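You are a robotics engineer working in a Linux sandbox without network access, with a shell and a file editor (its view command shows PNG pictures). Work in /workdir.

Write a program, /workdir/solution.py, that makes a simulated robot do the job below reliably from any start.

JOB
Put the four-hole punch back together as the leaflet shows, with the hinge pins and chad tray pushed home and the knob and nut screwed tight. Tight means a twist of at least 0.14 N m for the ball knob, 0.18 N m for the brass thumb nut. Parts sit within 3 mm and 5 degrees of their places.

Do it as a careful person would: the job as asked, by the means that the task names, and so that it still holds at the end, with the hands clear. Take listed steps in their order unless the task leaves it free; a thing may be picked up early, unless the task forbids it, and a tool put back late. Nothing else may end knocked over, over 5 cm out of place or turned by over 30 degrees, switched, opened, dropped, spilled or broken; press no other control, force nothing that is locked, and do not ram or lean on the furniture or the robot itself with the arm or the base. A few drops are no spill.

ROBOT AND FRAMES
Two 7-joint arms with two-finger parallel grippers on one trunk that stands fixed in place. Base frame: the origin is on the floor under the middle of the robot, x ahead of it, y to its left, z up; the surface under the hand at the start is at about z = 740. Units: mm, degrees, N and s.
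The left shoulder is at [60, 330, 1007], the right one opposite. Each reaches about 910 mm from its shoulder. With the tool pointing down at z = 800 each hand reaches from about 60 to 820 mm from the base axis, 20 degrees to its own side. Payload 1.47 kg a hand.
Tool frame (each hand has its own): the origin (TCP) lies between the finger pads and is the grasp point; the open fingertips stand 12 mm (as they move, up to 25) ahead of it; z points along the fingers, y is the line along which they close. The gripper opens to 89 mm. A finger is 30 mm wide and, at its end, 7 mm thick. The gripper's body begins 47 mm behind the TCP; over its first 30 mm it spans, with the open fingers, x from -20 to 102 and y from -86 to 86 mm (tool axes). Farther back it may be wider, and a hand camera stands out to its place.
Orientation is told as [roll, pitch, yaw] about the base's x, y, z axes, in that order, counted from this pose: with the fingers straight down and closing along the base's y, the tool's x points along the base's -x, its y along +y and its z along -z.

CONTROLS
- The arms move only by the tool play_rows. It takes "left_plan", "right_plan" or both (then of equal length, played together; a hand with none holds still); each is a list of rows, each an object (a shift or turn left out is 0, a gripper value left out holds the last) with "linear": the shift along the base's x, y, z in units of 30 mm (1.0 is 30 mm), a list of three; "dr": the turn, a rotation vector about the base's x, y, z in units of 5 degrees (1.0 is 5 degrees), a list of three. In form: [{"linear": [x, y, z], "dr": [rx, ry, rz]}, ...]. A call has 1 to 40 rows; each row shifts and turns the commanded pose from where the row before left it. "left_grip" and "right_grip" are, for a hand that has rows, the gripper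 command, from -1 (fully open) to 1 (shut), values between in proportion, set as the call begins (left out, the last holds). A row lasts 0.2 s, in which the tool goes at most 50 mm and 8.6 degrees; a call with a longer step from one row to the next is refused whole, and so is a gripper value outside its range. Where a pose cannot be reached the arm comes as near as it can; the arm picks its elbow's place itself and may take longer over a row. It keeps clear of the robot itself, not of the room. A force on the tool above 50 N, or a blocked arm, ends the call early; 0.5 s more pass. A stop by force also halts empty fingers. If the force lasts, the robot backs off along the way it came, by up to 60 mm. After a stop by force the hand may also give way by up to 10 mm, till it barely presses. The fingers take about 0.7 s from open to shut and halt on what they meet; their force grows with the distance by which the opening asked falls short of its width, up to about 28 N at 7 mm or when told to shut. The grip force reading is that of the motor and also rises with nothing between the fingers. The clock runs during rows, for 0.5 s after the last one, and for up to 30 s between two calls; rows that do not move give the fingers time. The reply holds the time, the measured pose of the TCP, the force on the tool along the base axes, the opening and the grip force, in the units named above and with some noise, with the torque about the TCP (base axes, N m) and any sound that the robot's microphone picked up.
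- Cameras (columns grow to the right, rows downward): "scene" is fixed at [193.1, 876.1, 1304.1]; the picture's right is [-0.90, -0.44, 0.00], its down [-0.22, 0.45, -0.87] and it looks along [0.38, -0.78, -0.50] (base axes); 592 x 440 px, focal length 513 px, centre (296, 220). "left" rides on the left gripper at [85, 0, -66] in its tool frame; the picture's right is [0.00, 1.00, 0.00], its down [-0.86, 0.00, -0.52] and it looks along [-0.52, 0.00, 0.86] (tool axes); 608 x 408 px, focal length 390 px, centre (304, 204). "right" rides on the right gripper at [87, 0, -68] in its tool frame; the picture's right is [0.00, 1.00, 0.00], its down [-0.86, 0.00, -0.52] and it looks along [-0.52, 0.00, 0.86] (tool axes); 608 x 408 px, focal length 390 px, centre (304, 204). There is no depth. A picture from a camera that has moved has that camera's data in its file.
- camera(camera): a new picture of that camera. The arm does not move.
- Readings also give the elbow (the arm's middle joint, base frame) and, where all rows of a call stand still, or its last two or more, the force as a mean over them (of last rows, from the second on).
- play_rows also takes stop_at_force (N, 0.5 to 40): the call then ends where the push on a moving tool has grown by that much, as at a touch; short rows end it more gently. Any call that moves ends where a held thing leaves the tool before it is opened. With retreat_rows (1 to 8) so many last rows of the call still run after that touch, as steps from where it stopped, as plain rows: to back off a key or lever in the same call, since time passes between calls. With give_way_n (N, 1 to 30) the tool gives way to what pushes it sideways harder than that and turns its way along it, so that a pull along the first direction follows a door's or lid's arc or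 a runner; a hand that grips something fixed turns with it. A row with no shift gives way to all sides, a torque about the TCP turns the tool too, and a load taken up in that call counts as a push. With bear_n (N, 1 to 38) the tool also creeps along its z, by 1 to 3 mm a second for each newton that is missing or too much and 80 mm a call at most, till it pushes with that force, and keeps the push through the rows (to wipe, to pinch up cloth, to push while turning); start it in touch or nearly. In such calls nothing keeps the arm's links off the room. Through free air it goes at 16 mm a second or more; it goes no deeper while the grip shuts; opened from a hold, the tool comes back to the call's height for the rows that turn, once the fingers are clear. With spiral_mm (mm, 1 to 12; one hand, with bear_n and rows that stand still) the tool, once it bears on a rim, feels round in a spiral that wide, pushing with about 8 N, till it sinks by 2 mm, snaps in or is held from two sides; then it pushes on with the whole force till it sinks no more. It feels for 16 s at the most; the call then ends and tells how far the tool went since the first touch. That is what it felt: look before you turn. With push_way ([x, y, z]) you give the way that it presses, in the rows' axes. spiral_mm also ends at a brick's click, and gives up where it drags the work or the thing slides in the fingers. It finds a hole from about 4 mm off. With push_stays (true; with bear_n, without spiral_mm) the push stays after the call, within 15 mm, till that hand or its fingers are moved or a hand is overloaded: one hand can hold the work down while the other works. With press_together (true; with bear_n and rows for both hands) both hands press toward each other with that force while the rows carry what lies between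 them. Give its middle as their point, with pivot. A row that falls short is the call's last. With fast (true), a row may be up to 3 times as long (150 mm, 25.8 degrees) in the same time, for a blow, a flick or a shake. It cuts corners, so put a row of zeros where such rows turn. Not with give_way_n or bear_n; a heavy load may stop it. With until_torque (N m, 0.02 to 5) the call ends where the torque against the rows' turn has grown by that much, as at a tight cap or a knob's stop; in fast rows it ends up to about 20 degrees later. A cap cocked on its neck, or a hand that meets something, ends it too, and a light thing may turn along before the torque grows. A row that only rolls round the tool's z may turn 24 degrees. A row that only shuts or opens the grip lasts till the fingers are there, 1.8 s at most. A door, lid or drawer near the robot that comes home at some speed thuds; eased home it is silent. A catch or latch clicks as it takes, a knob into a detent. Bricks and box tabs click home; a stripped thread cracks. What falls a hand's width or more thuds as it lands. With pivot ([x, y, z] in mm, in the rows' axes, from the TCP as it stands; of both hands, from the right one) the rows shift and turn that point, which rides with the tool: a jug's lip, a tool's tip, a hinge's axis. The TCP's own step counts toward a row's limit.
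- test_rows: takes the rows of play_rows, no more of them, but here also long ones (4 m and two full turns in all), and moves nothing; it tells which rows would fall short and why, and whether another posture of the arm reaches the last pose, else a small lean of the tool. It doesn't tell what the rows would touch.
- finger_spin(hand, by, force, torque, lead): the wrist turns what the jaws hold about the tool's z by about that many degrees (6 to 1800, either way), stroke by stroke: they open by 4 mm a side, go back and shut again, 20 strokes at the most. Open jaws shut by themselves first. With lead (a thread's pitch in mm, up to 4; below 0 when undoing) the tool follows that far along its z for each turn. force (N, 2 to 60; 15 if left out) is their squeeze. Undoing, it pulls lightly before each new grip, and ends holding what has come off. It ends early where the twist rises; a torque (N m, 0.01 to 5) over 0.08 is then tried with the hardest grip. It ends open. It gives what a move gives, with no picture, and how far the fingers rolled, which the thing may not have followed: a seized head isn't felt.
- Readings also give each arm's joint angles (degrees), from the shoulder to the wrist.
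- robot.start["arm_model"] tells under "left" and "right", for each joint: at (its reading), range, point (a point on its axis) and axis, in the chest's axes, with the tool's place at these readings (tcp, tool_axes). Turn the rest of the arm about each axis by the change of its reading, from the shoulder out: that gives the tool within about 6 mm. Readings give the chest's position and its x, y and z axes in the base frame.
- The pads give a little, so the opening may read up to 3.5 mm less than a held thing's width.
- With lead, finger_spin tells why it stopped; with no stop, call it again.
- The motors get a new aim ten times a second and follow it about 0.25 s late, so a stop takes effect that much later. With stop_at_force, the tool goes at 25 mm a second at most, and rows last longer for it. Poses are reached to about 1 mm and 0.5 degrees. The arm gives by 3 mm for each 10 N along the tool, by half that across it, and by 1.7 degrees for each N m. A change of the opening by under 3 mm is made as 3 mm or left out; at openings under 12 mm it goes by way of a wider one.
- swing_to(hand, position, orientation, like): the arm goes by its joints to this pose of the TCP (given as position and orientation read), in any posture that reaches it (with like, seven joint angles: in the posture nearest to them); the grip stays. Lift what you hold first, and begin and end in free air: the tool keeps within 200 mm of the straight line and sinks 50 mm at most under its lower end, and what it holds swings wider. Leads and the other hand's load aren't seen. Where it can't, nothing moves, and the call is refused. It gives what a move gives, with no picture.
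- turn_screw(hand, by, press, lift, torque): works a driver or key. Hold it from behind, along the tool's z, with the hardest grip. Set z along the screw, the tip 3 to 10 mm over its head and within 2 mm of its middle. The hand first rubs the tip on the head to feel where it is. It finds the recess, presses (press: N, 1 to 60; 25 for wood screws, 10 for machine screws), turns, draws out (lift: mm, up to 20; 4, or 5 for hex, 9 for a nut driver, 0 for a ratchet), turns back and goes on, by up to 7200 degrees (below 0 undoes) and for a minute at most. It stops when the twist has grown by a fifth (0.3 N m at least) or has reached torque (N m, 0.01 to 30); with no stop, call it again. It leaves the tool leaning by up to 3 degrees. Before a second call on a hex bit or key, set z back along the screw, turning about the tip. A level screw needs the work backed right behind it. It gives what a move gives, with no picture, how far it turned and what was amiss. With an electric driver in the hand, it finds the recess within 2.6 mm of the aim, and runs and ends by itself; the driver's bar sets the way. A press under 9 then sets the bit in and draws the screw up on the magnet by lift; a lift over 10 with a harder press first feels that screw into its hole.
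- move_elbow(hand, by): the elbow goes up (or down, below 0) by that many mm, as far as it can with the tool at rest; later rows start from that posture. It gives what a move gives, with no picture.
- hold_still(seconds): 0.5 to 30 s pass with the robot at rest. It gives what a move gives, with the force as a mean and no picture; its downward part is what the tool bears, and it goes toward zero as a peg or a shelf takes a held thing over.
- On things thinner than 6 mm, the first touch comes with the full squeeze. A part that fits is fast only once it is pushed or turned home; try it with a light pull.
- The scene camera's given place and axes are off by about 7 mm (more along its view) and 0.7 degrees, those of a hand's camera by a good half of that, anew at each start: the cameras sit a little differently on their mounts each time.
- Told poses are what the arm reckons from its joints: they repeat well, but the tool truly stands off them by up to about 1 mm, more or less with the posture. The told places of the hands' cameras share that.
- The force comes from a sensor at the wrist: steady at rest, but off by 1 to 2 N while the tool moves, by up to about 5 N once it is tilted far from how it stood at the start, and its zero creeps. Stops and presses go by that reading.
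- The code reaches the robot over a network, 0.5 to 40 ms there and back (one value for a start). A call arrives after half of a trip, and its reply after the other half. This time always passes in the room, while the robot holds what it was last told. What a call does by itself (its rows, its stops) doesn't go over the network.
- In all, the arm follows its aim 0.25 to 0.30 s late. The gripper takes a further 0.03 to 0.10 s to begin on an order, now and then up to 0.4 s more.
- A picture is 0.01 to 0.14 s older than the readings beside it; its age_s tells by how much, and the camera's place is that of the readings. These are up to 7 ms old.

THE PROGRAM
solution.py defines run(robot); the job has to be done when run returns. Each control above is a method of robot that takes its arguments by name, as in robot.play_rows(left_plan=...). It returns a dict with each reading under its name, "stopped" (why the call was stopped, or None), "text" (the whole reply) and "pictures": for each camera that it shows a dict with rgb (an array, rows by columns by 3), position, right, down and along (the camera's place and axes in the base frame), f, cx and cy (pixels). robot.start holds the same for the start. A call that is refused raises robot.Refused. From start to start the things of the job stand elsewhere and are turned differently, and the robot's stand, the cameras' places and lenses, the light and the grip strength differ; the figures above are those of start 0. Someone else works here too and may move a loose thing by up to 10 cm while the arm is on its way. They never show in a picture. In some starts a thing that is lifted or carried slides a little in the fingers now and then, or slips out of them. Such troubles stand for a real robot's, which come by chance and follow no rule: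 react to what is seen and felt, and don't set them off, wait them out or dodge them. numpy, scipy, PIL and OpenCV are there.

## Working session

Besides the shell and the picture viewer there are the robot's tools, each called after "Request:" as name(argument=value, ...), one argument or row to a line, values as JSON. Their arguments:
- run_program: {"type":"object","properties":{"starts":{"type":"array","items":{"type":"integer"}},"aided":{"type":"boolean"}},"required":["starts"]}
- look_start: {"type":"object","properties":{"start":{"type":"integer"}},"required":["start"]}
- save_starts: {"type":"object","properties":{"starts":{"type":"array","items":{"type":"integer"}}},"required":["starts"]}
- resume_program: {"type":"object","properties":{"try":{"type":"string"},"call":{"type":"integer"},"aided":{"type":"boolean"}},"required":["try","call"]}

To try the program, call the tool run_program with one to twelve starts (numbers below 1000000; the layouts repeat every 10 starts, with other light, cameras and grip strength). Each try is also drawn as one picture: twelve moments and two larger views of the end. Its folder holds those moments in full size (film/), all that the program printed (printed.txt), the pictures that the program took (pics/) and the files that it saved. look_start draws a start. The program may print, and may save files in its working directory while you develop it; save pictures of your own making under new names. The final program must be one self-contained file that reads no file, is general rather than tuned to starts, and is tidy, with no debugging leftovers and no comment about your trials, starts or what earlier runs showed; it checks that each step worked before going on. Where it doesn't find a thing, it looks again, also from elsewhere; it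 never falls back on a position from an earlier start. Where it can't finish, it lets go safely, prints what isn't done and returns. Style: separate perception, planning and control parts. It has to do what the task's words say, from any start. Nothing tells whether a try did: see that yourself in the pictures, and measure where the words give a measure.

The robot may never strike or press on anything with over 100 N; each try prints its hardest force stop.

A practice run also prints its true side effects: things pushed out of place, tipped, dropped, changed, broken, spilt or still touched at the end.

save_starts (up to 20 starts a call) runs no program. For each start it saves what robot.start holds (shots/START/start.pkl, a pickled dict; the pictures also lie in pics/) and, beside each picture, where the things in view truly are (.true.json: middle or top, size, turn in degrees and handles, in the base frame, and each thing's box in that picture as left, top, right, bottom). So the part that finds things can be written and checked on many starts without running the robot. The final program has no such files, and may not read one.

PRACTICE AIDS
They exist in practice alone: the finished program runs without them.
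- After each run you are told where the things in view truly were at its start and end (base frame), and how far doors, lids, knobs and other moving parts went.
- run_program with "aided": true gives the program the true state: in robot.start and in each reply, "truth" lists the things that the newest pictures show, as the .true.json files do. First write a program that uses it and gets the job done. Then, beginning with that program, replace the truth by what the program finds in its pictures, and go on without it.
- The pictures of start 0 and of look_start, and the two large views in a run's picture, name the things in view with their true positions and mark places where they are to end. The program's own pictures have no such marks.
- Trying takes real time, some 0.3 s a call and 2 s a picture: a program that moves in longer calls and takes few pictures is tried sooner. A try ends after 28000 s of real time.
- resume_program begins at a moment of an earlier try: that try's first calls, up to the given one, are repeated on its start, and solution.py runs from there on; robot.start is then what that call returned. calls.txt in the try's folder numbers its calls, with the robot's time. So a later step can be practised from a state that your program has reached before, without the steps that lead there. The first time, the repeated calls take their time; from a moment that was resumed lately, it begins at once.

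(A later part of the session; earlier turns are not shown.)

```bash
cd /workdir; ls dev dev/src; wc -l dev/src/*
```

```text
dev:
base0.py
build.py
cal0.pkl
cal0.py
cal1.pkl
collect.py
debug.py
dims.py
dims1.py
ed.py
h.py
lab.py
m1.py
m2.py
m3.py
m4.py
mont.py
rect.py
scene60.pkl
scene61.pkl
scene62.pkl
scene63.pkl
scene64.pkl
scene65.pkl
scene66.pkl
scene67.pkl
scene68.pkl
scene69.pkl
src
t1.py
t10.py
t2.py
t3.py
t4.py
t5.py
t6.py
t7.py
t8.py
t9.py
tr.sh

dev/src:
00_geometry.py
10_models.py
20_vision.py
25_scene.py
30_reach.py
35_plan.py
40_arm.py
50_job.py
  182 dev/src/00_geometry.py
  248 dev/src/10_models.py
  297 dev/src/20_vision.py
  225 dev/src/25_scene.py
   79 dev/src/30_reach.py
  236 dev/src/35_plan.py
  131 dev/src/40_arm.py
  219 dev/src/50_job.py
 1617 total
```

```bash
cd /workdir/dev; cat src/00_geometry.py src/10_models.py
```

```text
"""Reassembles the four-hole punch with two arms and their hand cameras.

The file has five parts:
  geometry    poses and convex solids
  models      the shapes of the parts, of the things around them and of the gripper
  perception  fits those shapes to the edges and colours in the pictures
  planning    chooses hands, grasps and viewpoints that are in reach and clear
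  control     moves the arms, and carries out and checks the steps of the leaflet

Lengths are in mm and angles in degrees. A pose is a 4 x 4 matrix.
"""
import itertools
from collections import namedtuple
from functools import cached_property, lru_cache

import cv2
import numpy as np
from scipy.spatial import ConvexHull
from scipy.spatial.transform import Rotation

# ======================================================================================
# Geometry
# ======================================================================================

UP = np.array([0.0, 0.0, 1.0])


def frame(x=0.0, y=0.0, z=0.0, roll=0.0, pitch=0.0, yaw=0.0):
    """The pose with this origin, turned about the fixed x, y and z axes in that order."""
    angles = np.radians([roll, pitch, yaw])
    (ca, cb, cc), (sa, sb, sc) = np.cos(angles), np.sin(angles)
    return np.array([[cc * cb, cc * sb * sa - sc * ca, cc * sb * ca + sc * sa, x],
                     [sc * cb, sc * sb * sa + cc * ca, sc * sb * ca - cc * sa, y],
                     [-sb, cb * sa, cb * ca, z],
                     [0.0, 0.0, 0.0, 1.0]])


def inverse(pose):
    result = np.eye(4)
    result[:3, :3] = pose[:3, :3].T
    result[:3, 3] = -pose[:3, :3].T @ pose[:3, 3]
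    return result


def carry(pose, points):
    """Points given in the pose's own frame, told in its parent frame."""
    return np.asarray(points, float) @ pose[:3, :3].T + pose[:3, 3]


def shifted(pose, shift):
    result = pose.copy()
    result[:3, 3] += shift
    return result


def unit(vectors):
    return vectors / (np.linalg.norm(vectors, axis=-1, keepdims=True) + 1e-12)


def first(entry):
    return entry[0]


def wrap(angle):
    return (angle + 180.0) % 360.0 - 180.0


def bearing(vector):
    return float(np.degrees(np.arctan2(vector[1], vector[0])))


def angle_between(a, b):
    return float(np.degrees(np.arccos(np.clip(unit(a) @ unit(b), -1, 1))))


def turn_between(start, end):
    """The rotation vector, in the parent frame, that turns one pose into the other."""
    return Rotation.from_matrix(end[:3, :3] @ start[:3, :3].T).as_rotvec(degrees=True)


def distance(a, b):
    return float(np.linalg.norm(a[:3, 3] - b[:3, 3]))


class Solid:
    """A convex body: its corners, its face planes and the edges between them."""

    def __init__(self, corners, colour=None):
        self.corners = np.asarray(corners, float)
        self.colour = colour
        hull = ConvexHull(self.corners)
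        self.planes = np.unique(hull.equations.round(5), axis=0)
        self.centre = (self.corners.min(0) + self.corners.max(0)) / 2
        self.radius = np.linalg.norm(self.corners - self.centre, axis=1).max()
        self.edges = []
        for i, neighbours in enumerate(hull.neighbors):
            for k, j in enumerate(neighbours):
                one, other = hull.equations[i, :3], hull.equations[j, :3]
                if j > i and one @ other < 0.9999:
                    a, b = self.corners[np.delete(hull.simplices[i], k)]
                    self.edges.append((a, b, one, other))

    def gap(self, points):
        """How far each point lies outside, at least; below zero for points inside."""
        return (points @ self.planes[:, :3].T + self.planes[:, 3]).max(axis=1)

    def hides(self, points, eye, grow):
        """Which of the points the body, grown by so much, hides from the eye."""
        at_point = points @ self.planes[:, :3].T + self.planes[:, 3] - grow
        slope = self.planes[:, :3] @ eye + self.planes[:, 3] - grow - at_point
        crossing = -at_point / np.where(np.abs(slope) < 1e-9, 1e-9, slope)
        enter = np.where(slope < 0, crossing, 0.0).max(axis=1)
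        leave = np.where(slope < 0, 1.0, crossing).min(axis=1)
        return np.maximum(enter, 0.0) < np.minimum(leave, 1.0)


def box(xs, ys, zs, colour=None):
    return Solid(list(itertools.product(xs, ys, zs)), colour)


def circle(radius, z=0.0, sides=24):
    angles = (np.arange(sides) + 0.5) * 2 * np.pi / sides
    return np.stack([radius * np.cos(angles), radius * np.sin(angles), np.full(sides, z)], 1)


def lathe(profile, colour=None, at=np.eye(4), sides=24):
    """A convex body of revolution about the z axis of `at`, from (radius, height) pairs."""
    return Solid(carry(at, np.vstack([circle(r, z, sides) for r, z in profile])), colour)


def outline(corners, normal):
    """The edges of a closed figure drawn on a face."""
    corners, normal = np.asarray(corners, float), np.asarray(normal, float)
    return [(a, b, normal, normal) for a, b in zip(corners, np.roll(corners, 1, axis=0))]


def rim(radius, at):
    """The edges of a hole's rim in a face whose normal is the z axis of `at`."""
    return outline(carry(at, circle(radius * 1.02, sides=16)), at[:3, 2])


class Shape:
    """Convex solids and face markings, with sample points along all their edges."""

    def __init__(self, solids, marks=(), step=2.0):
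        self.solids = solids
        self.coloured = [solid for solid in solids if solid.colour]
        self.colour = self.coloured[0].colour if self.coloured else None
        self.corners = np.vstack([solid.corners for solid in solids])
        self.centre = (self.corners.min(0) + self.corners.max(0)) / 2
        self.radius = np.linalg.norm(self.corners - self.centre, axis=1).max()
        rows = []
        for a, b, one, other in [e for solid in solids for e in solid.edges] + list(marks):
            length = np.linalg.norm(b - a)
            count = max(1, int(length / step + 0.37))
            for share in (np.arange(count) + 0.5) / count:
                rows.append(np.r_[a + share * (b - a), (b - a) / length, one, other])
        self.points, self.tangents, self.first, self.second = np.split(np.array(rows), 4, 1)
        bend = (self.first * self.second).sum(1)
        self.rounded = (bend > 0.8) & (bend < 0.9999)

    def facing(self, eye):
        """Masks of the edge points that face the eye, and of those on a solid's contour."""
        sight = eye - self.points
        one, other = (sight * self.first).sum(1) > 0, (sight * self.second).sum(1) > 0
        return np.where(self.rounded, one ^ other, one | other), one ^ other

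    def hides(self, points, eye, grow):
        hidden = np.zeros(len(points), bool)
        for solid in self.solids:
            hidden |= solid.hides(points, eye, grow)
        return hidden

    def gap(self, points, limit):
        """The least distance of the points from the shape, or the limit if that is less."""
        for solid in self.solids:
            near = np.abs(points - solid.centre).max(axis=1) < solid.radius + limit
            if near.any():
                limit = min(limit, solid.gap(points[near]).min())
        return limit


# ======================================================================================
# Models
# ======================================================================================
# Each part's frame is upright when the part is in place, with x toward the back of the
# bed. The bed's frame lies on the table, under the middle of the row of dies.

BED_TOP = 26.0
DIES = (-120.0, -40.0, 40.0, 120.0)
DOWEL_X, COUNTERBORE = 28.0, 5.0
HEAD_HEIGHT, SPRING_LENGTH, PIN_SHANK = 26.0, 22.0, 38.3
HINGE_X, HINGE_Z = 42.0, 93.9
POST_INSIDE, POST_OUTSIDE = 140.6, 150.8
LEDGE_TOP = 79.3
STUD_X, STUD_Y, STUD_TOP = -25.0, 160.5, 54.0
BED_FRONT, SLOT_FLOOR = -50.0, 6.0
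RACK_HOLES, RACK_TOP = (-66.1, -22.0, 22.0, 66.1), 25.0
FENCE_HEIGHT = 180.0
TAB_END = -23.3
KNOB_X, LEVER_THICK, LEVER_BORE = -108.0, 5.0, 14.0


def bed_shape():
    solids = [box((BED_FRONT, 61), (-177.1, 177.1), (3.7, BED_TOP), "purple"),
              box((42.5, 47.6), (-133.2, 133.2), (BED_TOP, 33.5), "purple"),
              box((-43.8, -6.2), (173.3, 177.1), (BED_TOP, 30.3), "purple"),
              lathe([(3, BED_TOP), (3, STUD_TOP - 1), (2, STUD_TOP)],
                    at=frame(STUD_X, STUD_Y), sides=12)]
    marks = outline([(BED_FRONT, -135, 3.7), (BED_FRONT, 135, 3.7),
                     (BED_FRONT, 135, 19.8), (BED_FRONT, -135, 19.8)], (-1, 0, 0))
    for side in (1, -1):
        inside, outside = side * POST_INSIDE, side * POST_OUTSIDE
        solids += [box((26.3, 59.4), (inside, outside), (BED_TOP, 104.5), "purple"),
                   box((44, 59.8), (side * 133.2, inside), (BED_TOP, LEDGE_TOP), "purple"),
                   box((52.4, 59.8), (side * 133.2, inside), (LEDGE_TOP, 87.3), "purple")]
        marks += rim(3.1, frame(HINGE_X, inside, HINGE_Z, roll=90 * side))
        marks += rim(3.1, frame(HINGE_X, outside, HINGE_Z, roll=-90 * side))
    for y in DIES:
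        solids.append(lathe([(3.9, BED_TOP), (3.9, 41.5), (2.4, 43)],
                            at=frame(DOWEL_X, y), sides=12))
        marks += rim(6, frame(0, y, BED_TOP)) + rim(2.9, frame(0, y, BED_TOP))
    return Shape(solids, marks, step=4)


def head_shape():
    return Shape([box((-8.8, 41.7), (-11.8, 11.8), (0, HEAD_HEIGHT), "grey")],
                 rim(6.25, frame(z=HEAD_HEIGHT)) + rim(4.1, frame(DOWEL_X, 0, HEAD_HEIGHT))
                 + rim(3.3, frame(roll=180)) + rim(4.1, frame(DOWEL_X, roll=180)))


def spring_shape():
    return Shape([lathe([(5.6, 0), (5.6, SPRING_LENGTH)], "yellow")], step=1.2)


def pin_shape():
    return Shape([lathe([(2.2, 0), (2.8, 1.2), (2.8, PIN_SHANK)], "grey", sides=16),
                  lathe([(6.9, PIN_SHANK), (6.9, 47.8)], "grey")], step=1.5)


def lever_shape():
    solids = [box((-49.8, 9.5), (-139.6, 139.6), (0, 4.4), "grey"),
              box((-125.1, -49.8), (-24.2, 24.2), (0, 4.4), "grey"),
              box((-37.4, -26.8), (-100, 100), (4.4, 19.6), "grey"),
              lathe([(2.8, 4.4), (2.8, 21)], at=frame(KNOB_X), sides=12)]
    marks = []
    for side in (1, -1):
        solids.append(box((-9.4, 9.4), (side * 126.7, side * 139.6), (4.4, 22.6), "grey"))
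        marks += rim(3, frame(0, side * 126.7, LEVER_BORE, roll=90 * side))
        marks += rim(3, frame(0, side * 139.6, LEVER_BORE, roll=-90 * side))
    return Shape(solids, marks, step=4)


def hinge_pin_shape():
    axis = frame(pitch=90)
    return Shape([lathe([(8.55, -20), (8.55, 0)], "red", axis, sides=8),
                  lathe([(2.9, 0), (2.9, 22), (1.6, 24)], None, axis, sides=12)], step=1.5)


def knob_shape():
    angles = np.radians(np.arange(-80, 81, 16))
    ball = zip(18.2 * np.cos(angles), 26.3 + 14.5 * np.sin(angles))
    return Shape([lathe(ball, "dark"), lathe([(9.7, 0), (9.7, 16)], "dark")])


def stop_shape():
    return Shape([box((-17.8, 17.8), (-11.8, 11.8), (0, 13.8), "yellow")],
                 rim(3.1, frame(z=13.8)) + rim(3.1, frame(roll=180)))


def nut_shape():
    return Shape([lathe([(12.3, 3), (12.3, 14.9)], "yellow"), lathe([(7, 0), (7, 3)], "yellow")],
                 rim(3.15, frame(z=14.9)) + rim(3.15, frame(roll=180)))


def tray_shape():
    return Shape([box((0, 63), (-133.7, 133.7), (0, 13.2), "dark"),
                  box((-2.5, 0), (-139.5, 139.5), (0, 17.2), "dark"),
                  box((TAB_END, -2.5), (-5.8, 5.8), (1, 21), "dark")], step=4)


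def rack_shape():
    marks = [edge for y in RACK_HOLES for edge in rim(3.2, frame(0, y, RACK_TOP))]
    return Shape([box((-19.9, 19.9), (-87.7, 87.7), (0, RACK_TOP), "yellow")], marks, step=4)


def stand_shape():
    leaflet = carry(frame(4.5, 0, 85.3, pitch=29.5), box((0, 5), (-210, 210), (0, 300)).corners)
    return Shape([box((0, 202), (-225, 225), (65, 79.5), "any"), Solid(leaflet, "any")]
                 + [box((0, 202), (side * 205, side * 225), (0, 65), "any") for side in (1, -1)],
                 step=6)


class Rest:
    """A way for a shape to rest on the table, and the height at which its colour shows."""

    def __init__(self, shape, level, roll=0.0, pitch=0.0):
        turned = frame(roll=roll, pitch=pitch)
        patches = [carry(turned, solid.corners) for solid in shape.solids if solid.colour]
        middle = (np.vstack(patches).min(0) + np.vstack(patches).max(0))[:2] / 2
        self.pose = shifted(turned, [*-middle, -carry(turned, shape.corners)[:, 2].min()])
        self.patches = [Solid((patch - [*middle, 0]) * [1, 1, 0.001]) for patch in patches]
        self.level = level
        extents = [np.ptp(np.vstack(patches) @ way) for way in circle(1)]
        self.round = np.ptp(extents) < 0.5

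    def yaws(self, step):
        return np.arange(0, 1 if self.round else 180 if len(self.patches) == 1 else 360, step)


class Kind:
    """A sort of thing.

    rests   each as (level, roll, pitch); the usual one comes first
    grips   each as (a frame whose y is the closing line, width, depth between the pads)
    twins   the moves that leave it the same
    """

    def __init__(self, name, shape, rests, grips=(), twins=(np.eye(4),)):
        self.name, self.shape, self.grips = name, shape, grips
        self.rests = [Rest(shape, *rest) for rest in rests]
        self.twins = twins
        self.round = len(twins) >= len(ROUND)
        self.large = bool(shape.radius > 60)


ROUND = [frame(yaw=yaw) for yaw in range(0, 360, 15)]
BED = Kind("bed", bed_shape(), [(22,)])
STAND = Kind("leaflet stand", stand_shape(), [(70,)])
RACK = Kind("rack", rack_shape(), [(18,)])
TRAY = Kind("chad tray", tray_shape(), [(9,)],
            [(frame(-16, 0, 13), 11.6, 7), (frame(30.2, 0, 8, yaw=90), 65.5, 5)])
LEVER = Kind("lever plate", lever_shape(), [(3,)], [(frame(-32.1, 0, 14, yaw=90), 12, 7)])
HEAD = Kind("punch head", head_shape(),
            [(26,), (26, 180), (23.6, 90), (23.6, -90), (50.5, 0, 90), (50.5, 0, -90)],
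            [(frame(10, 0, 16), 23.6, 9), (frame(16.4, 0, 13, yaw=90), 50.5, 8),
             (frame(16.4, 0, 13, roll=90), 25.9, 8)])
SPRING = Kind("return spring", spring_shape(), [(11,), (5.6, 0, 90)],
              [(frame(z=18), 11.4, 7)],
              ROUND + [frame(z=SPRING_LENGTH, pitch=180) @ twin for twin in ROUND])
PIN = Kind("punch pin", pin_shape(), [(47.5,), (8, 0, 83.7)], [(frame(z=43), 13.8, 7)], ROUND)
HINGE_PIN = Kind("hinge pin", hinge_pin_shape(), [(8,)], [(frame(-13), 15.8, 5.5)])
KNOB = Kind("ball knob", knob_shape(), [(26,), (14.5, 180), (18, 0, 109)],
            [(frame(z=26.3), 36.3, 10)], ROUND)
STOP = Kind("paper stop", stop_shape(), [(8,), (13, 90), (19, 0, 90)],
            [(frame(z=9, yaw=90), 35.6, 5), (frame(z=10), 23.6, 5)], ROUND[::12])
NUT = Kind("thumb nut", nut_shape(), [(10,), (7, 180)], [(frame(z=9.5), 24.6, 6)], ROUND)
LARGE_KINDS = (BED, STAND, TRAY, LEVER, RACK)
SMALL_KINDS = (KNOB, HEAD, STOP, NUT, HINGE_PIN, SPRING, PIN)


class Seat:
    """A part's place, on the bed or on the part in another seat, and how deep it goes in."""

    def __init__(self, name, kind, place, depth, way=(0, 0, -1), base=None):
        self.name, self.kind, self.place, self.depth = name, kind, place, depth
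        self.way, self.base = np.array(way, float), base


def leaflet():
    """The seats, in the order in which the leaflet fills them."""
    spring_foot = HEAD_HEIGHT - COUNTERBORE
    heads = [Seat(f"{HEAD.name} {number}", HEAD, frame(0, y, BED_TOP), 17)
             for number, y in enumerate(DIES, 1)]
    seats = heads + [Seat(f"{kind.name} {number}", kind, frame(z=z), depth, base=head.name)
                     for kind, z, depth in (
                         (SPRING, spring_foot, COUNTERBORE),
                         (PIN, spring_foot + SPRING_LENGTH - PIN_SHANK, PIN_SHANK))
                     for number, head in enumerate(heads, 1)]
    seats.append(Seat(LEVER.name, LEVER, frame(HINGE_X, 0, HINGE_Z - LEVER_BORE), 25))
    seats += [Seat(f"{name} hinge pin", HINGE_PIN,
                   frame(HINGE_X, side * POST_OUTSIDE, HINGE_Z, yaw=-90 * side), 24, (0, -side, 0))
              for name, side in (("right", -1), ("left", 1))]
    return seats + [Seat(KNOB.name, KNOB, frame(KNOB_X, 0, LEVER_THICK), 17, base=LEVER.name),
                    Seat(STOP.name, STOP, frame(STUD_X, STUD_Y, BED_TOP), STUD_TOP - BED_TOP),
                    Seat(NUT.name, NUT, frame(STUD_X, STUD_Y, BED_TOP + 14), 14),
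                    Seat(TRAY.name, TRAY, frame(BED_FRONT, 0, SLOT_FLOOR), 63, (1, 0, 0))]


# For parts that carry others: the pivot about which they have play, and how much they have.
PLAY = {HEAD: (frame(DOWEL_X), (0.2, 0.2, 0.05, 0, 0, 3)),
        LEVER: (frame(z=LEVER_BORE), (0.4, 1, 0.2, 0, 2, 0.1))}


def fingertip(opening):
    """How far the fingertips stand ahead of the TCP; they swing on 55 mm links."""
    return np.sqrt(55.0 ** 2 - (opening / 2 - 8.9) ** 2) - 30.04


@lru_cache(maxsize=None)
def jaws(opening):
    """The solids of both fingers and their links, in the tool's frame."""
    tip, solids = fingertip(opening), []
    swing = np.arcsin((opening / 2 - 8.9) / 55) + np.radians(20.3)
    knee_y, knee_z = 35 + 59 * np.sin(swing), 59 * np.cos(swing) - 90.7
    for side in (1, -1):
        def slab(half_width, corners):
            return Solid([(x, side * (opening / 2 + y), tip + z)
                          for x in (-half_width, half_width) for y, z in corners])
        knee = (knee_y - opening / 2, knee_z - tip)
        solids += [slab(16, [(0, 0), (6.5, 0), (6.5, -40), (0, -40)]),
                   slab(9, [(6, -6), (11, -6), (13, -10), (13, -40), (6, -40)]),
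                   slab(15, [(0, -40), (14, -40), (17, -46), (12, -60), (0, -60)]),
                   slab(10, [(14, -40), (31, -57), knee, (10, -75)])]
    return solids


def fingertips_shape(opening):
    """The plates, pads and ribs of both fingers, as the hand's camera sees them."""
    tip, solids = np.sqrt(57.7 ** 2 - (opening / 2 - 8.3) ** 2) - 34.3, []
    for side in (1, -1):
        for half_width, ys, short in ((15.6, (0, 2), 0), (15.7, (2, 7), 0.9), (7.6, (7, 14), 9.8)):
            solids.append(box((-half_width, half_width), side * (opening / 2 + np.array(ys)),
                              (tip - 37.7, tip - short), "dark"))
    return Shape(solids)


HAND = Shape([Solid([(x * w, y * d, z) for w, d, z in ((26, 53, -44), (37, 55, -150))
                     for x in (-1, 1) for y in (-1, 1)]),
              Solid([(x, y, z) for x, z in ((77, -77), (101, -63), (114, -85), (37, -128))
                     for y in (-15, 15)]),
              box((-57, -28), (-20, 20), (-118, -81)),
              lathe([(45, -150), (50, -300)], sides=8)], step=8)


@lru_cache(maxsize=None)
def fingers(opening):
    return Shape(jaws(opening), step=4)
```

```bash
cd /workdir/dev; cat src/20_vision.py src/25_scene.py
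```

```text
# ======================================================================================
# Perception: pictures and the fitting of shapes
# ======================================================================================

USUAL_TABLE = 740.0


class Camera:
    """A hand camera: where it is told to sit on the tool, and the correction to that."""

    def __init__(self, picture, tool):
        self.mount = inverse(tool) @ self.told_pose(picture)
        self.correction = np.eye(4)
        self.table_tones = None

    @staticmethod
    def told_pose(picture):
        pose = frame(*picture["position"])
        axes = np.array([picture["right"], picture["down"], picture["along"]], float).T
        pose[:3, :3] = Rotation.from_matrix(axes).as_matrix()
        return pose


def sample(image, pixels):
    """The image's values at pixel positions (an array of two or three dimensions)."""
    grid = np.ascontiguousarray(pixels, np.float32).reshape(len(pixels), -1, 2)
    values = cv2.remap(image, grid, None, cv2.INTER_LINEAR, borderMode=cv2.BORDER_REPLICATE)
    return values.reshape(pixels.shape[:-1] + image.shape[2:])


def disc(radius):
    size = 2 * int(round(radius)) + 1
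    return cv2.getStructuringElement(cv2.MORPH_ELLIPSE, (size, size))


class View:
    """One picture of a hand camera."""

    def __init__(self, picture, camera, opening):
        self.rgb = np.asarray(picture["rgb"])
        self.camera, self.opening = camera, opening
        self.told = camera.told_pose(picture)
        self.tool = self.told @ inverse(camera.mount)
        self.focal = picture["f"]
        self.middle = np.array([picture["cx"], picture["cy"]]) - 0.5

    @property
    def pose(self):
        return self.told @ self.camera.correction

    @property
    def eye(self):
        return self.pose[:3, 3]

    def project(self, points):
        local = carry(inverse(self.pose), points)
        return local[..., :2] / np.maximum(local[..., 2:], 5.0) * self.focal + self.middle

    def on_level(self, pixels, z):
        """Where the rays through the pixels meet the level z."""
        flat = (np.asarray(pixels, float) - self.middle) / self.focal
        rays = np.concatenate([flat, np.ones_like(flat[..., :1])], -1) @ self.pose[:3, :3].T
        return self.eye + rays * (z - self.eye[2]) / np.minimum(rays[..., 2:], -1e-3)

    def scale(self, point):
        """Pixels per mm at that point."""
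        return self.focal / max(carry(inverse(self.pose), point)[2], 30.0)

    def cover(self, solids, pose):
        """A mask of the pixels that the solids cover."""
        mask = np.zeros(self.rgb.shape[:2], np.uint8)
        for solid in solids:
            corners = carry(pose, solid.corners)
            if ((corners - self.eye) @ self.pose[:3, 2]).max() > 5:
                pixels = np.round(self.project(corners) * 8).astype(np.int32)
                cv2.fillConvexPoly(mask, cv2.convexHull(pixels), 1, shift=3)
        return mask

    def shows(self, pixels):
        """Which pixel positions lie in the picture and not on the fingers."""
        return sample(self.clear, pixels) > 0 if len(pixels) else np.zeros(0, bool)

    def mask_load(self, shape, held):
        """Leaves out, from now on, the pixels that the part in the fingers covers."""
        self.clear = self.clear * (1 - cv2.dilate(self.cover(shape.solids, self.tool @ held), disc(4)))

    def learn_table(self):
        """Takes the table's colour, for this camera, from the strip in front of the robot."""
        pixels = self.project(grid(400, 8) * [0.25, 1, 0] + [400, 0, USUAL_TABLE])
        self.camera.table_tones = np.median(sample(self.tones, pixels[self.shows(pixels)]), 0)

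    @cached_property
    def clear(self):
        mask = 1 - cv2.dilate(self.cover(jaws(round(self.opening)), self.tool), disc(3))
        mask[:3], mask[-3:], mask[:, :3], mask[:, -3:] = 0, 0, 0, 0
        return mask

    @cached_property
    def channels(self):
        """Brightness and two colour differences, scaled to a common exposure."""
        rgb = self.rgb.astype(np.float32)
        r, g, b = cv2.split(rgb * np.float32(130 / max(np.percentile(rgb[::4, ::4], 75), 50)))
        return cv2.merge([(r + g + b) / 3, 0.7 * (r - b), 0.9 * (g - (r + b) / 2)])

    @cached_property
    def tones(self):
        """Lightness, warmth and magenta cast, as logarithms."""
        r, g, b = cv2.split(np.log(cv2.GaussianBlur(self.rgb.astype(np.float32), (0, 0), 1) + 6))
        return cv2.merge([(r + g + b) / 3, r - b, (r + b) / 2 - g])

    @cached_property
    def colours(self):
        """For each colour, a mask from 0 to 1. Colours are judged against the table's."""
        light, warm, magenta = cv2.split(self.tones - self.camera.table_tones)
        purple = (magenta > 0.2) & (warm < 0.15)
        red = (warm > 0.45) & (magenta > 0.12)
        yellow = (warm > 0.45) & ~red
        plain = ~(purple | red | yellow)
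        dark = plain & ((light < -1.2) | (light < -0.55) & (warm > 0.05))
        grey = np.maximum(plain * np.clip((warm - 0.08) / 0.08, 0, 1), dark)
        glare = (self.rgb[..., :2].min(2) > 0.93 * self.rgb.max()) & (light > 0.3)
        masks = {"purple": purple, "red": red, "yellow": np.maximum(yellow, 0.5 * glare),
                 "dark": dark, "grey": grey, "any": np.maximum(grey, ~plain)}
        return {name: mask.astype(np.float32) for name, mask in masks.items()}

    @cached_property
    def coils(self):
        """Yellowness with the gaps between a spring's coils closed."""
        r, g, b = cv2.split(cv2.GaussianBlur(self.rgb.astype(np.float32), (0, 0), 0.7))
        yellow = np.clip(((r + g) / 2 - b) / (r + g + b + 30) * 300, 0, 25) * 3
        return cv2.morphologyEx(yellow, cv2.MORPH_CLOSE, disc(7))[..., None]

    @cached_property
    def directions(self):
        """Edge directions as doubled-angle vectors, near unit length on any clear edge."""
        smooth = cv2.GaussianBlur(self.channels, (0, 0), 0.8)
        gx = cv2.Sobel(smooth, cv2.CV_32F, 1, 0, scale=1 / 8)
        gy = cv2.Sobel(smooth, cv2.CV_32F, 0, 1, scale=1 / 8)
        xx, yy, xy = (cv2.GaussianBlur((a * b).sum(2), (0, 0), 0.7)
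                      for a, b in ((gx, gx), (gy, gy), (gx, gy)))
        energy = xx + yy
        norm = 0.5 * energy + 0.5 * cv2.dilate(energy, disc(2)) + 3 * np.median(energy) + 3
        return cv2.merge([(xx - yy) / norm, 2 * xy / norm])


def visible_edges(shape, pose, view, others=(), masked=True):
    """The shape's edge points that the view shows, their pixels and their pixel normals."""
    eye = carry(inverse(pose), view.eye)
    chosen = np.flatnonzero(shape.facing(eye)[0])
    points = carry(pose, shape.points[chosen])
    pixels = view.project(points)
    inside = ((pixels > 3) & (pixels < np.array(view.rgb.shape[1::-1]) - 4)).all(1)
    keep = inside & view.shows(pixels) if masked else inside
    chosen, points, pixels = chosen[keep], points[keep], pixels[keep]
    keep = ~shape.hides(shape.points[chosen], eye, -0.15)
    for other in others:
        back = inverse(other.pose)
        keep[keep] = ~other.shape.hides(carry(back, points[keep]), carry(back, view.eye), -0.1)
    along = view.project(points + shape.tangents[chosen] @ pose[:3, :3].T * 0.1) - pixels
    normals = unit(along)[:, ::-1] * [1, -1]
    return shape.points[chosen[keep]], pixels[keep], normals[keep]


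def doubled(normals):
    return np.stack([normals[:, 0] ** 2 - normals[:, 1] ** 2, 2 * normals.prod(1)], 1)


def nearest_edges(image, pixels, normals, reach):
    """Looks along each normal for an image edge; gives its offset and a weight for it."""
    offsets = np.arange(-reach - 1.5, reach + 1.51, 0.5)
    lines = pixels[:, None] + offsets[:, None] * normals[:, None]
    sideways = normals[:, None, ::-1] * [1, -1]
    profile = sum(sample(image, lines + k * sideways) for k in (-2, -1, 0, 1, 2)) / 5
    slope = np.linalg.norm(profile[:, 3:] - profile[:, :-3], axis=2) / 1.5
    before, here, after = slope[:, :-2], slope[:, 1:-1], slope[:, 2:]
    places = offsets[1:-4] + 0.75
    peaks = (here >= before) & (here > after)
    best = np.argmax(peaks * np.sqrt(here) * np.exp(-0.7 * (places / reach) ** 2), axis=1)
    rows = np.arange(len(pixels))
    a, b, c = before[rows, best], here[rows, best], after[rows, best]
    fine = np.clip(0.25 * (c - a) / np.maximum(2 * b - a - c, 1e-6), -0.25, 0.25)
    return places[best] + fine, peaks[rows, best] * b ** 2 / (b ** 2 + 25)


class Matches:
    """Edge points of a shape, paired with the edges found next to them in one view.

    Over a long reach, and for a spring, only the outline of the shape's colour is used.
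    """

    def __init__(self, shape, pose, view, reach, others=(), masked=True):
        points, pixels, normals = visible_edges(shape, pose, view, others, masked)
        image = view.channels
        if len(pixels) and (reach > 5 or shape is SPRING.shape):
            cover = view.cover(shape.coloured, pose)
            outer = sample(cover, pixels + 2 * normals) != sample(cover, pixels - 2 * normals)
            points, pixels, normals = points[outer], pixels[outer], normals[outer]
            image = view.coils if reach <= 5 else 60 * view.colours[shape.colour][..., None]
        self.view, self.points, self.normals = view, points, normals
        self.targets, self.weights = pixels, np.zeros(0)
        if len(pixels):
            offsets, self.weights = nearest_edges(image, pixels, normals, reach)
            self.targets = pixels + offsets[:, None] * normals

    def errors(self, pose):
        pixels = self.view.project(carry(pose, self.points))
        return ((pixels - self.targets) * self.normals).sum(1)


def solve(errors, weights, start, spread, tolerance):
    """Robust least squares over values that are expected within `spread` of zero."""
    values, spread = np.array(start, float), np.asarray(spread, float)
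    free = np.flatnonzero(spread > 0)
    base = errors(values)
    nudges = np.eye(len(values))[free] * 1e-3
    slopes = np.stack([(errors(values + nudge) - base) / 1e-3 for nudge in nudges], 1)
    stiffness, step = 1 / spread[free] ** 2, np.zeros(len(free))
    for _ in range(6):
        trust = weights / (1 + ((base + slopes @ step) / tolerance) ** 2) ** 2
        step = -np.linalg.solve(slopes.T @ (slopes * trust[:, None]) + np.diag(stiffness),
                                slopes.T @ (trust * base) + stiffness * values[free])
    values[free] += step
    return values


def fit(shape, pose, views, spread, others=(), axes=None, reaches=(4, 3, 2, 1.5)):
    """Moves the pose onto the edges in the views.

    `spread` tells how far it may be off in shift and turn, about `axes` (by default
    the base's axes, set in the shape's middle).
    """
    axes = frame(*carry(pose, shape.centre)) if axes is None else axes
    local, values = inverse(axes) @ pose, np.zeros(6)
    for reach in reaches:
        matches = [Matches(shape, pose, view, reach, others) for view in views]
        values = solve(
            lambda v: np.concatenate([m.errors(axes @ frame(*v) @ local) for m in matches]),
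            np.concatenate([m.weights for m in matches]), values, spread, 0.7 * reach)
        pose = axes @ frame(*values) @ local
    return pose


def calibrate(views, shape, pose):
    """Corrects the cameras' mounts from views of one thing and of the fingers.

    Gives the thing's pose.
    """
    cameras = list({view.camera: None for view in views})
    tips = [fingertips_shape(view.opening) for view in views]
    spread = [10, 10, 10, 0, 0, 5] + [3, 3, 6, 0.5, 0.5, 0.5] * len(cameras)
    first_view = len(spread)
    spread += [0.25] * 3 * len(views)

    def poses(values):
        for camera, correction in zip(cameras, values[6:first_view].reshape(-1, 6)):
            camera.correction = frame(*correction)
        thing = pose @ frame(*values[:6])
        return ([shifted(thing, play) for play in values[first_view:].reshape(-1, 3)]
                + [view.tool for view in views])

    values = np.zeros(len(spread))
    for reach in (40, 28, 18, 12, 8, 6, 4, 3, 2, 1.5):
        matches = [Matches(shape, at, view, reach) for view, at in zip(views, poses(values))]
        matches += [Matches(t, v.tool, v, reach + 1, masked=False) for t, v in zip(tips, views)]
        weights = [m.weights * (1 if i < len(views) else 0.1) for i, m in enumerate(matches)]
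        values = solve(lambda v: np.concatenate([m.errors(at) for m, at in zip(matches, poses(v))]),
                       np.concatenate(weights), values, spread, 0.7 * reach)
    poses(values)
    return pose @ frame(*values[:6])


def edge_scores(shape, pose, views, shifts, others=(), masked=True, most=120):
    """For each shift of the pose, how well the shape's edges agree with the views, to 1."""
    total, count = np.zeros(len(shifts)), 0
    for view in views:
        points, _, normals = visible_edges(shape, pose, view, others, masked)
        if len(points):
            stride = 1 + len(points) // most
            pixels = view.project(carry(pose, points[::stride]) + shifts[:, None])
            agreement = sample(view.directions, pixels) * doubled(normals[::stride])
            total += agreement.sum(2).mean(1) * len(points)
            count += len(points)
    return total / (count + 8)


def edge_score(shape, pose, views, others=(), masked=True):
    return float(edge_scores(shape, pose, views, np.zeros((1, 3)), others, masked, 400)[0])


def grid(radius, step, axes=(0, 1)):
    """Shifts that fill a circle (or a ball) across the given axes."""
    line = np.arange(-int(radius / step), int(radius / step) + 1) * step
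    shifts = np.zeros((len(line) ** len(axes), 3))
    shifts[:, axes] = np.stack(np.meshgrid(*[line] * len(axes)), -1).reshape(len(shifts), -1)
    return shifts[np.linalg.norm(shifts, axis=1) <= radius]


# ======================================================================================
# Perception: the things on the table
# ======================================================================================

class Thing:
    """A part or an obstacle. A loose one has a rest, a fitted one the name of its seat."""

    def __init__(self, kind, pose, rest=None):
        self.kind, self.shape, self.pose, self.rest = kind, kind.shape, pose, rest
        self.seat = None
        self.score = 0.0

    @property
    def centre(self):
        return carry(self.pose, self.shape.centre)

    @property
    def spot(self):
        """The level frame on the table under the middle of a loose thing's footprint."""
        return self.pose @ inverse(self.rest.pose)

    def shown(self, view):
        """The share of it that lies in the view."""
        return view.shows(view.project(carry(self.pose, self.shape.points[::7]))).mean()


class Chart:
    """Views laid over one another on level planes, less what known things cover."""

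    def __init__(self, views, table, centre, half_size):
        self.views, self.table = views, table
        self.corner, self.extent = centre[:2] - half_size, 2 * np.ones(2) * half_size
        self.unexplained = [view.clear.astype(np.float32) for view in views]

    def explain(self, thing):
        for view, mask in zip(self.views, self.unexplained):
            mask *= 1 - cv2.dilate(view.cover(thing.shape.solids, thing.pose), disc(3))

    def layer(self, colour, level, cell):
        """For each cell, the share of the views that show the colour, and whether any sees it."""
        size = (self.extent / cell).astype(int)
        total = np.zeros((size[1], size[0], 2), np.float32)
        for view, mask in zip(self.views, self.unexplained):
            pixels = np.float32(view.middle + [[0, 0], [90, 0], [90, 90], [0, 90]])
            cells = (view.on_level(pixels, self.table + level)[:, :2] - self.corner) / cell
            total += cv2.warpPerspective(cv2.merge([view.colours[colour] * mask, mask]),
                                         cv2.getPerspectiveTransform(pixels, np.float32(cells)),
                                         tuple(size))
        return total[..., 0] / np.maximum(total[..., 1], 1), total[..., 1] > 0.9

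    def candidates(self, kind, least):
        """(score, thing) wherever the footprint of one of the kind's rests fits."""
        cell, step, strictness = (4.0, 5, 4) if kind.large else (1.5, 15, 1)
        for rest in kind.rests:
            shown = self.layer(kind.shape.colour, rest.level, cell)[0] ** strictness
            x, y, width, height = cv2.boundingRect(np.uint8(shown > least))
            if not width:
                continue
            yaws = rest.yaws(step)
            scores = np.array([cv2.filter2D(shown[y:y + height, x:x + width], -1,
                                            stencil(rest, yaw, cell),
                                            borderType=cv2.BORDER_CONSTANT) for yaw in yaws])
            best = scores.max(0)
            for j, i in np.argwhere((best > least) & (best == cv2.dilate(best, disc(6)))):
                spot = frame(*self.corner + cell * np.array([x + i, y + j]), self.table,
                             yaw=yaws[scores[:, j, i].argmax()])
                yield best[j, i], Thing(kind, spot @ rest.pose, rest)
                if len(yaws) * step == 180:
                    yield best[j, i], Thing(kind, spot @ frame(yaw=180) @ rest.pose, rest)

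    def agreement(self, thing):
        """The shares of its footprint, and of a band around the thing, that show its colour."""
        top = shifted(thing.spot, thing.rest.level * UP)
        shown, area = np.zeros(2), np.ones(2)
        for view, mask in zip(self.views, self.unexplained):
            if thing.shown(view):
                gap = cv2.distanceTransform(1 - view.cover(thing.shape.solids, thing.pose),
                                            cv2.DIST_L2, 3) / view.scale(thing.centre)
                for k, where in enumerate((view.cover(thing.rest.patches, top) > 0,
                                           (gap > 3) & (gap < 7))):
                    shown[k] += view.colours[thing.shape.colour][where] @ mask[where]
                    area[k] += mask[where].sum()
        return shown / area

    def suggests(self, thing):
        fill, spill = self.agreement(thing)
        return fill > 0.45 and fill - spill > 0.4

    def misses(self, thing):
        """Whether the views show the thing's spot, but not the thing."""
        top = carry(thing.spot, [thing.rest.level * UP])
        if not thing.kind.large and not any(sample(mask, view.project(top))[0] > 0.9 for
                                            view, mask in zip(self.views, self.unexplained)):
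            return False
        fill, spill = self.agreement(thing)
        return fill - spill < (0.72 if thing.kind.large else 0.3)


@lru_cache(maxsize=None)
def stencil(rest, yaw, cell):
    """A kernel that gives the mean inside a footprint less the mean around it."""
    half = int(max(np.linalg.norm(p.corners, axis=1).max() for p in rest.patches) / cell) + 5
    inside = np.zeros((8 * half + 4, 8 * half + 4), np.uint8)
    for patch in rest.patches:
        corners = (carry(frame(yaw=yaw), patch.corners)[:, :2] / cell + half) * 4 + 1.5
        cv2.fillConvexPoly(inside, cv2.convexHull(corners.round().astype(np.int32)), 1)
    gap = cv2.distanceTransform(1 - inside, cv2.DIST_L2, 3)
    around = (gap > 4) & (gap < 14)
    kernel = inside / inside.sum() - around / around.sum()
    return np.float32(kernel.reshape(2 * half + 1, 4, -1, 4).sum((1, 3)))


class Scene:
    """What is known of the table and of the things on it."""

    def __init__(self, bed):
        self.bed, self.table = bed, bed.pose[2, 3]
        self.things = [bed]
        self.table_outline, self.fences = None, []

    def loose(self, kind):
        return [thing for thing in self.things if thing.kind is kind and thing.rest]

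    def near(self, thing, margin=80):
        return [other for other in self.things if other is not thing
                and np.linalg.norm(other.centre - thing.centre)
                < other.shape.radius + thing.shape.radius + margin]

    def move_bed(self, pose):
        change = pose @ inverse(self.bed.pose)
        for thing in self.things:
            if thing.seat or thing is self.bed:
                thing.pose = change @ thing.pose

    def fitted(self, seat_name):
        """The part in that seat, or None."""
        return next((thing for thing in self.things if thing.seat == seat_name), None)

    def pose_of(self, seat):
        return (self.fitted(seat.base) if seat.base else self.bed).pose @ seat.place

    def settle(self, thing, views):
        """Fits a thing that rests on the table to the views that show it best, and scores it."""
        views = [view for view in views if thing.shown(view) > (0.12 if thing.kind.large else 0.6)]
        views.sort(key=lambda view: -thing.shown(view) * view.scale(thing.centre))
        views, others = views[:8 if thing.kind.large else 4], self.near(thing)
        if views:
            shifts = grid(4, 0.8)
            scores = edge_scores(thing.shape, thing.pose, views, shifts, others)
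            start = shifted(thing.pose, shifts[scores.argmax()])
            thing.pose = fit(thing.shape, start, views, (5, 5, 0, 0, 0, 8), others,
                             reaches=(16, 10, 6, 4) * thing.kind.large + (3, 2, 1.5))
        thing.score = edge_score(thing.shape, thing.pose, views, others)

    def admit(self, chart, rivals):
        """Takes in the best of several readings of one patch, if the views bear it out."""
        merits = []
        for thing in rivals:
            self.settle(thing, chart.views)
            fill, spill = chart.agreement(thing)
            plausible = (thing.score > (0.15 if thing.kind is PIN else 0.3) and fill > 0.45
                         and (thing.kind.large or spill < 0.06 + thing.score ** 3))
            usual = thing.rest is thing.kind.rests[0]
            merits.append(plausible * (thing.score + 0.5 * fill - spill + 0.02 * usual))
        if max(merits, default=0) > 0:
            self.things.append(rivals[np.argmax(merits)])
            chart.explain(self.things[-1])

    def update(self, views, centre, half_size):
        """Forgets what the views show to be gone, and takes in what is new round the centre."""
        chart = Chart(views, self.table, centre, half_size)
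        for thing in sorted(self.things, key=lambda t: (bool(t.rest), -t.shape.radius)):
            if (thing.rest and thing.kind not in (BED, STAND)
                    and max(map(thing.shown, views)) > (0.3 if thing.kind.large else 0.9)
                    and chart.misses(thing)):
                self.things.remove(thing)
            else:
                chart.explain(thing)
        for kind in LARGE_KINDS:
            found = [] if self.has(kind) else sorted(chart.candidates(kind, 0.35), key=first)
            for _, thing in found[:-13:-1]:
                if not self.has(kind):
                    self.admit(chart, [thing])
        if self.table_outline is None:
            self.map_table(views, centre, half_size + 150)
        found = sorted((c for kind in SMALL_KINDS for c in chart.candidates(kind, 0.5)
                        if self.in_the_open(c[1].spot[None, :3, 3], 6)), key=first)
        while found:
            best, leader = found[-1]
            group = [c for c in found if distance(c[1].spot, leader.spot) < 22]
            found = [c for c in found if c not in group]
            self.admit(chart, [thing for score, thing in group
                               if score > best - 0.2 and chart.suggests(thing)])

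    def has(self, kind):
        return any(thing.kind is kind for thing in self.things)

    def map_table(self, views, centre, half_size):
        """Finds the table's outline, and fences off the bulky things on it that aren't known."""
        chart, cell = Chart(views, self.table, centre, half_size), 4.0
        for thing in self.things:
            chart.explain(thing)
        shown, seen = chart.layer("any", 0, cell)
        bare = cv2.morphologyEx(np.uint8(seen & (shown < 0.8)), cv2.MORPH_OPEN, disc(4))
        hull = cv2.convexHull(cv2.findNonZero(bare))
        self.table_outline = np.float32(hull * cell + chart.corner)
        taken = cv2.fillConvexPoly(np.zeros_like(bare), hull, 1) & (shown > 0.8)
        bulky = cv2.morphologyEx(taken, cv2.MORPH_OPEN, disc(5))
        bulky = cv2.dilate(bulky, disc(3)) & taken
        for contour in cv2.findContours(bulky, cv2.RETR_EXTERNAL, cv2.CHAIN_APPROX_SIMPLE)[0]:
            if cv2.contourArea(contour) > 50:
                corners = cv2.convexHull(contour)[:, 0] * cell + chart.corner
                fence = Solid([(x, y, z) for x, y in corners for z in (0, FENCE_HEIGHT)])
                kind = Kind("obstacle", Shape([fence], step=8), [])
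                self.fences.append(Thing(kind, frame(z=self.table)))
        self.things += self.fences

    def in_the_open(self, points, margin):
        """Whether the points lie that far from the table's edge and from the fences."""
        return (all(cv2.pointPolygonTest(self.table_outline, (x, y), True) > margin
                    for x, y in points[:, :2])
                and all(fence.shape.gap(points * [1, 1, 0], margin) >= margin
                        for fence in self.fences))
```

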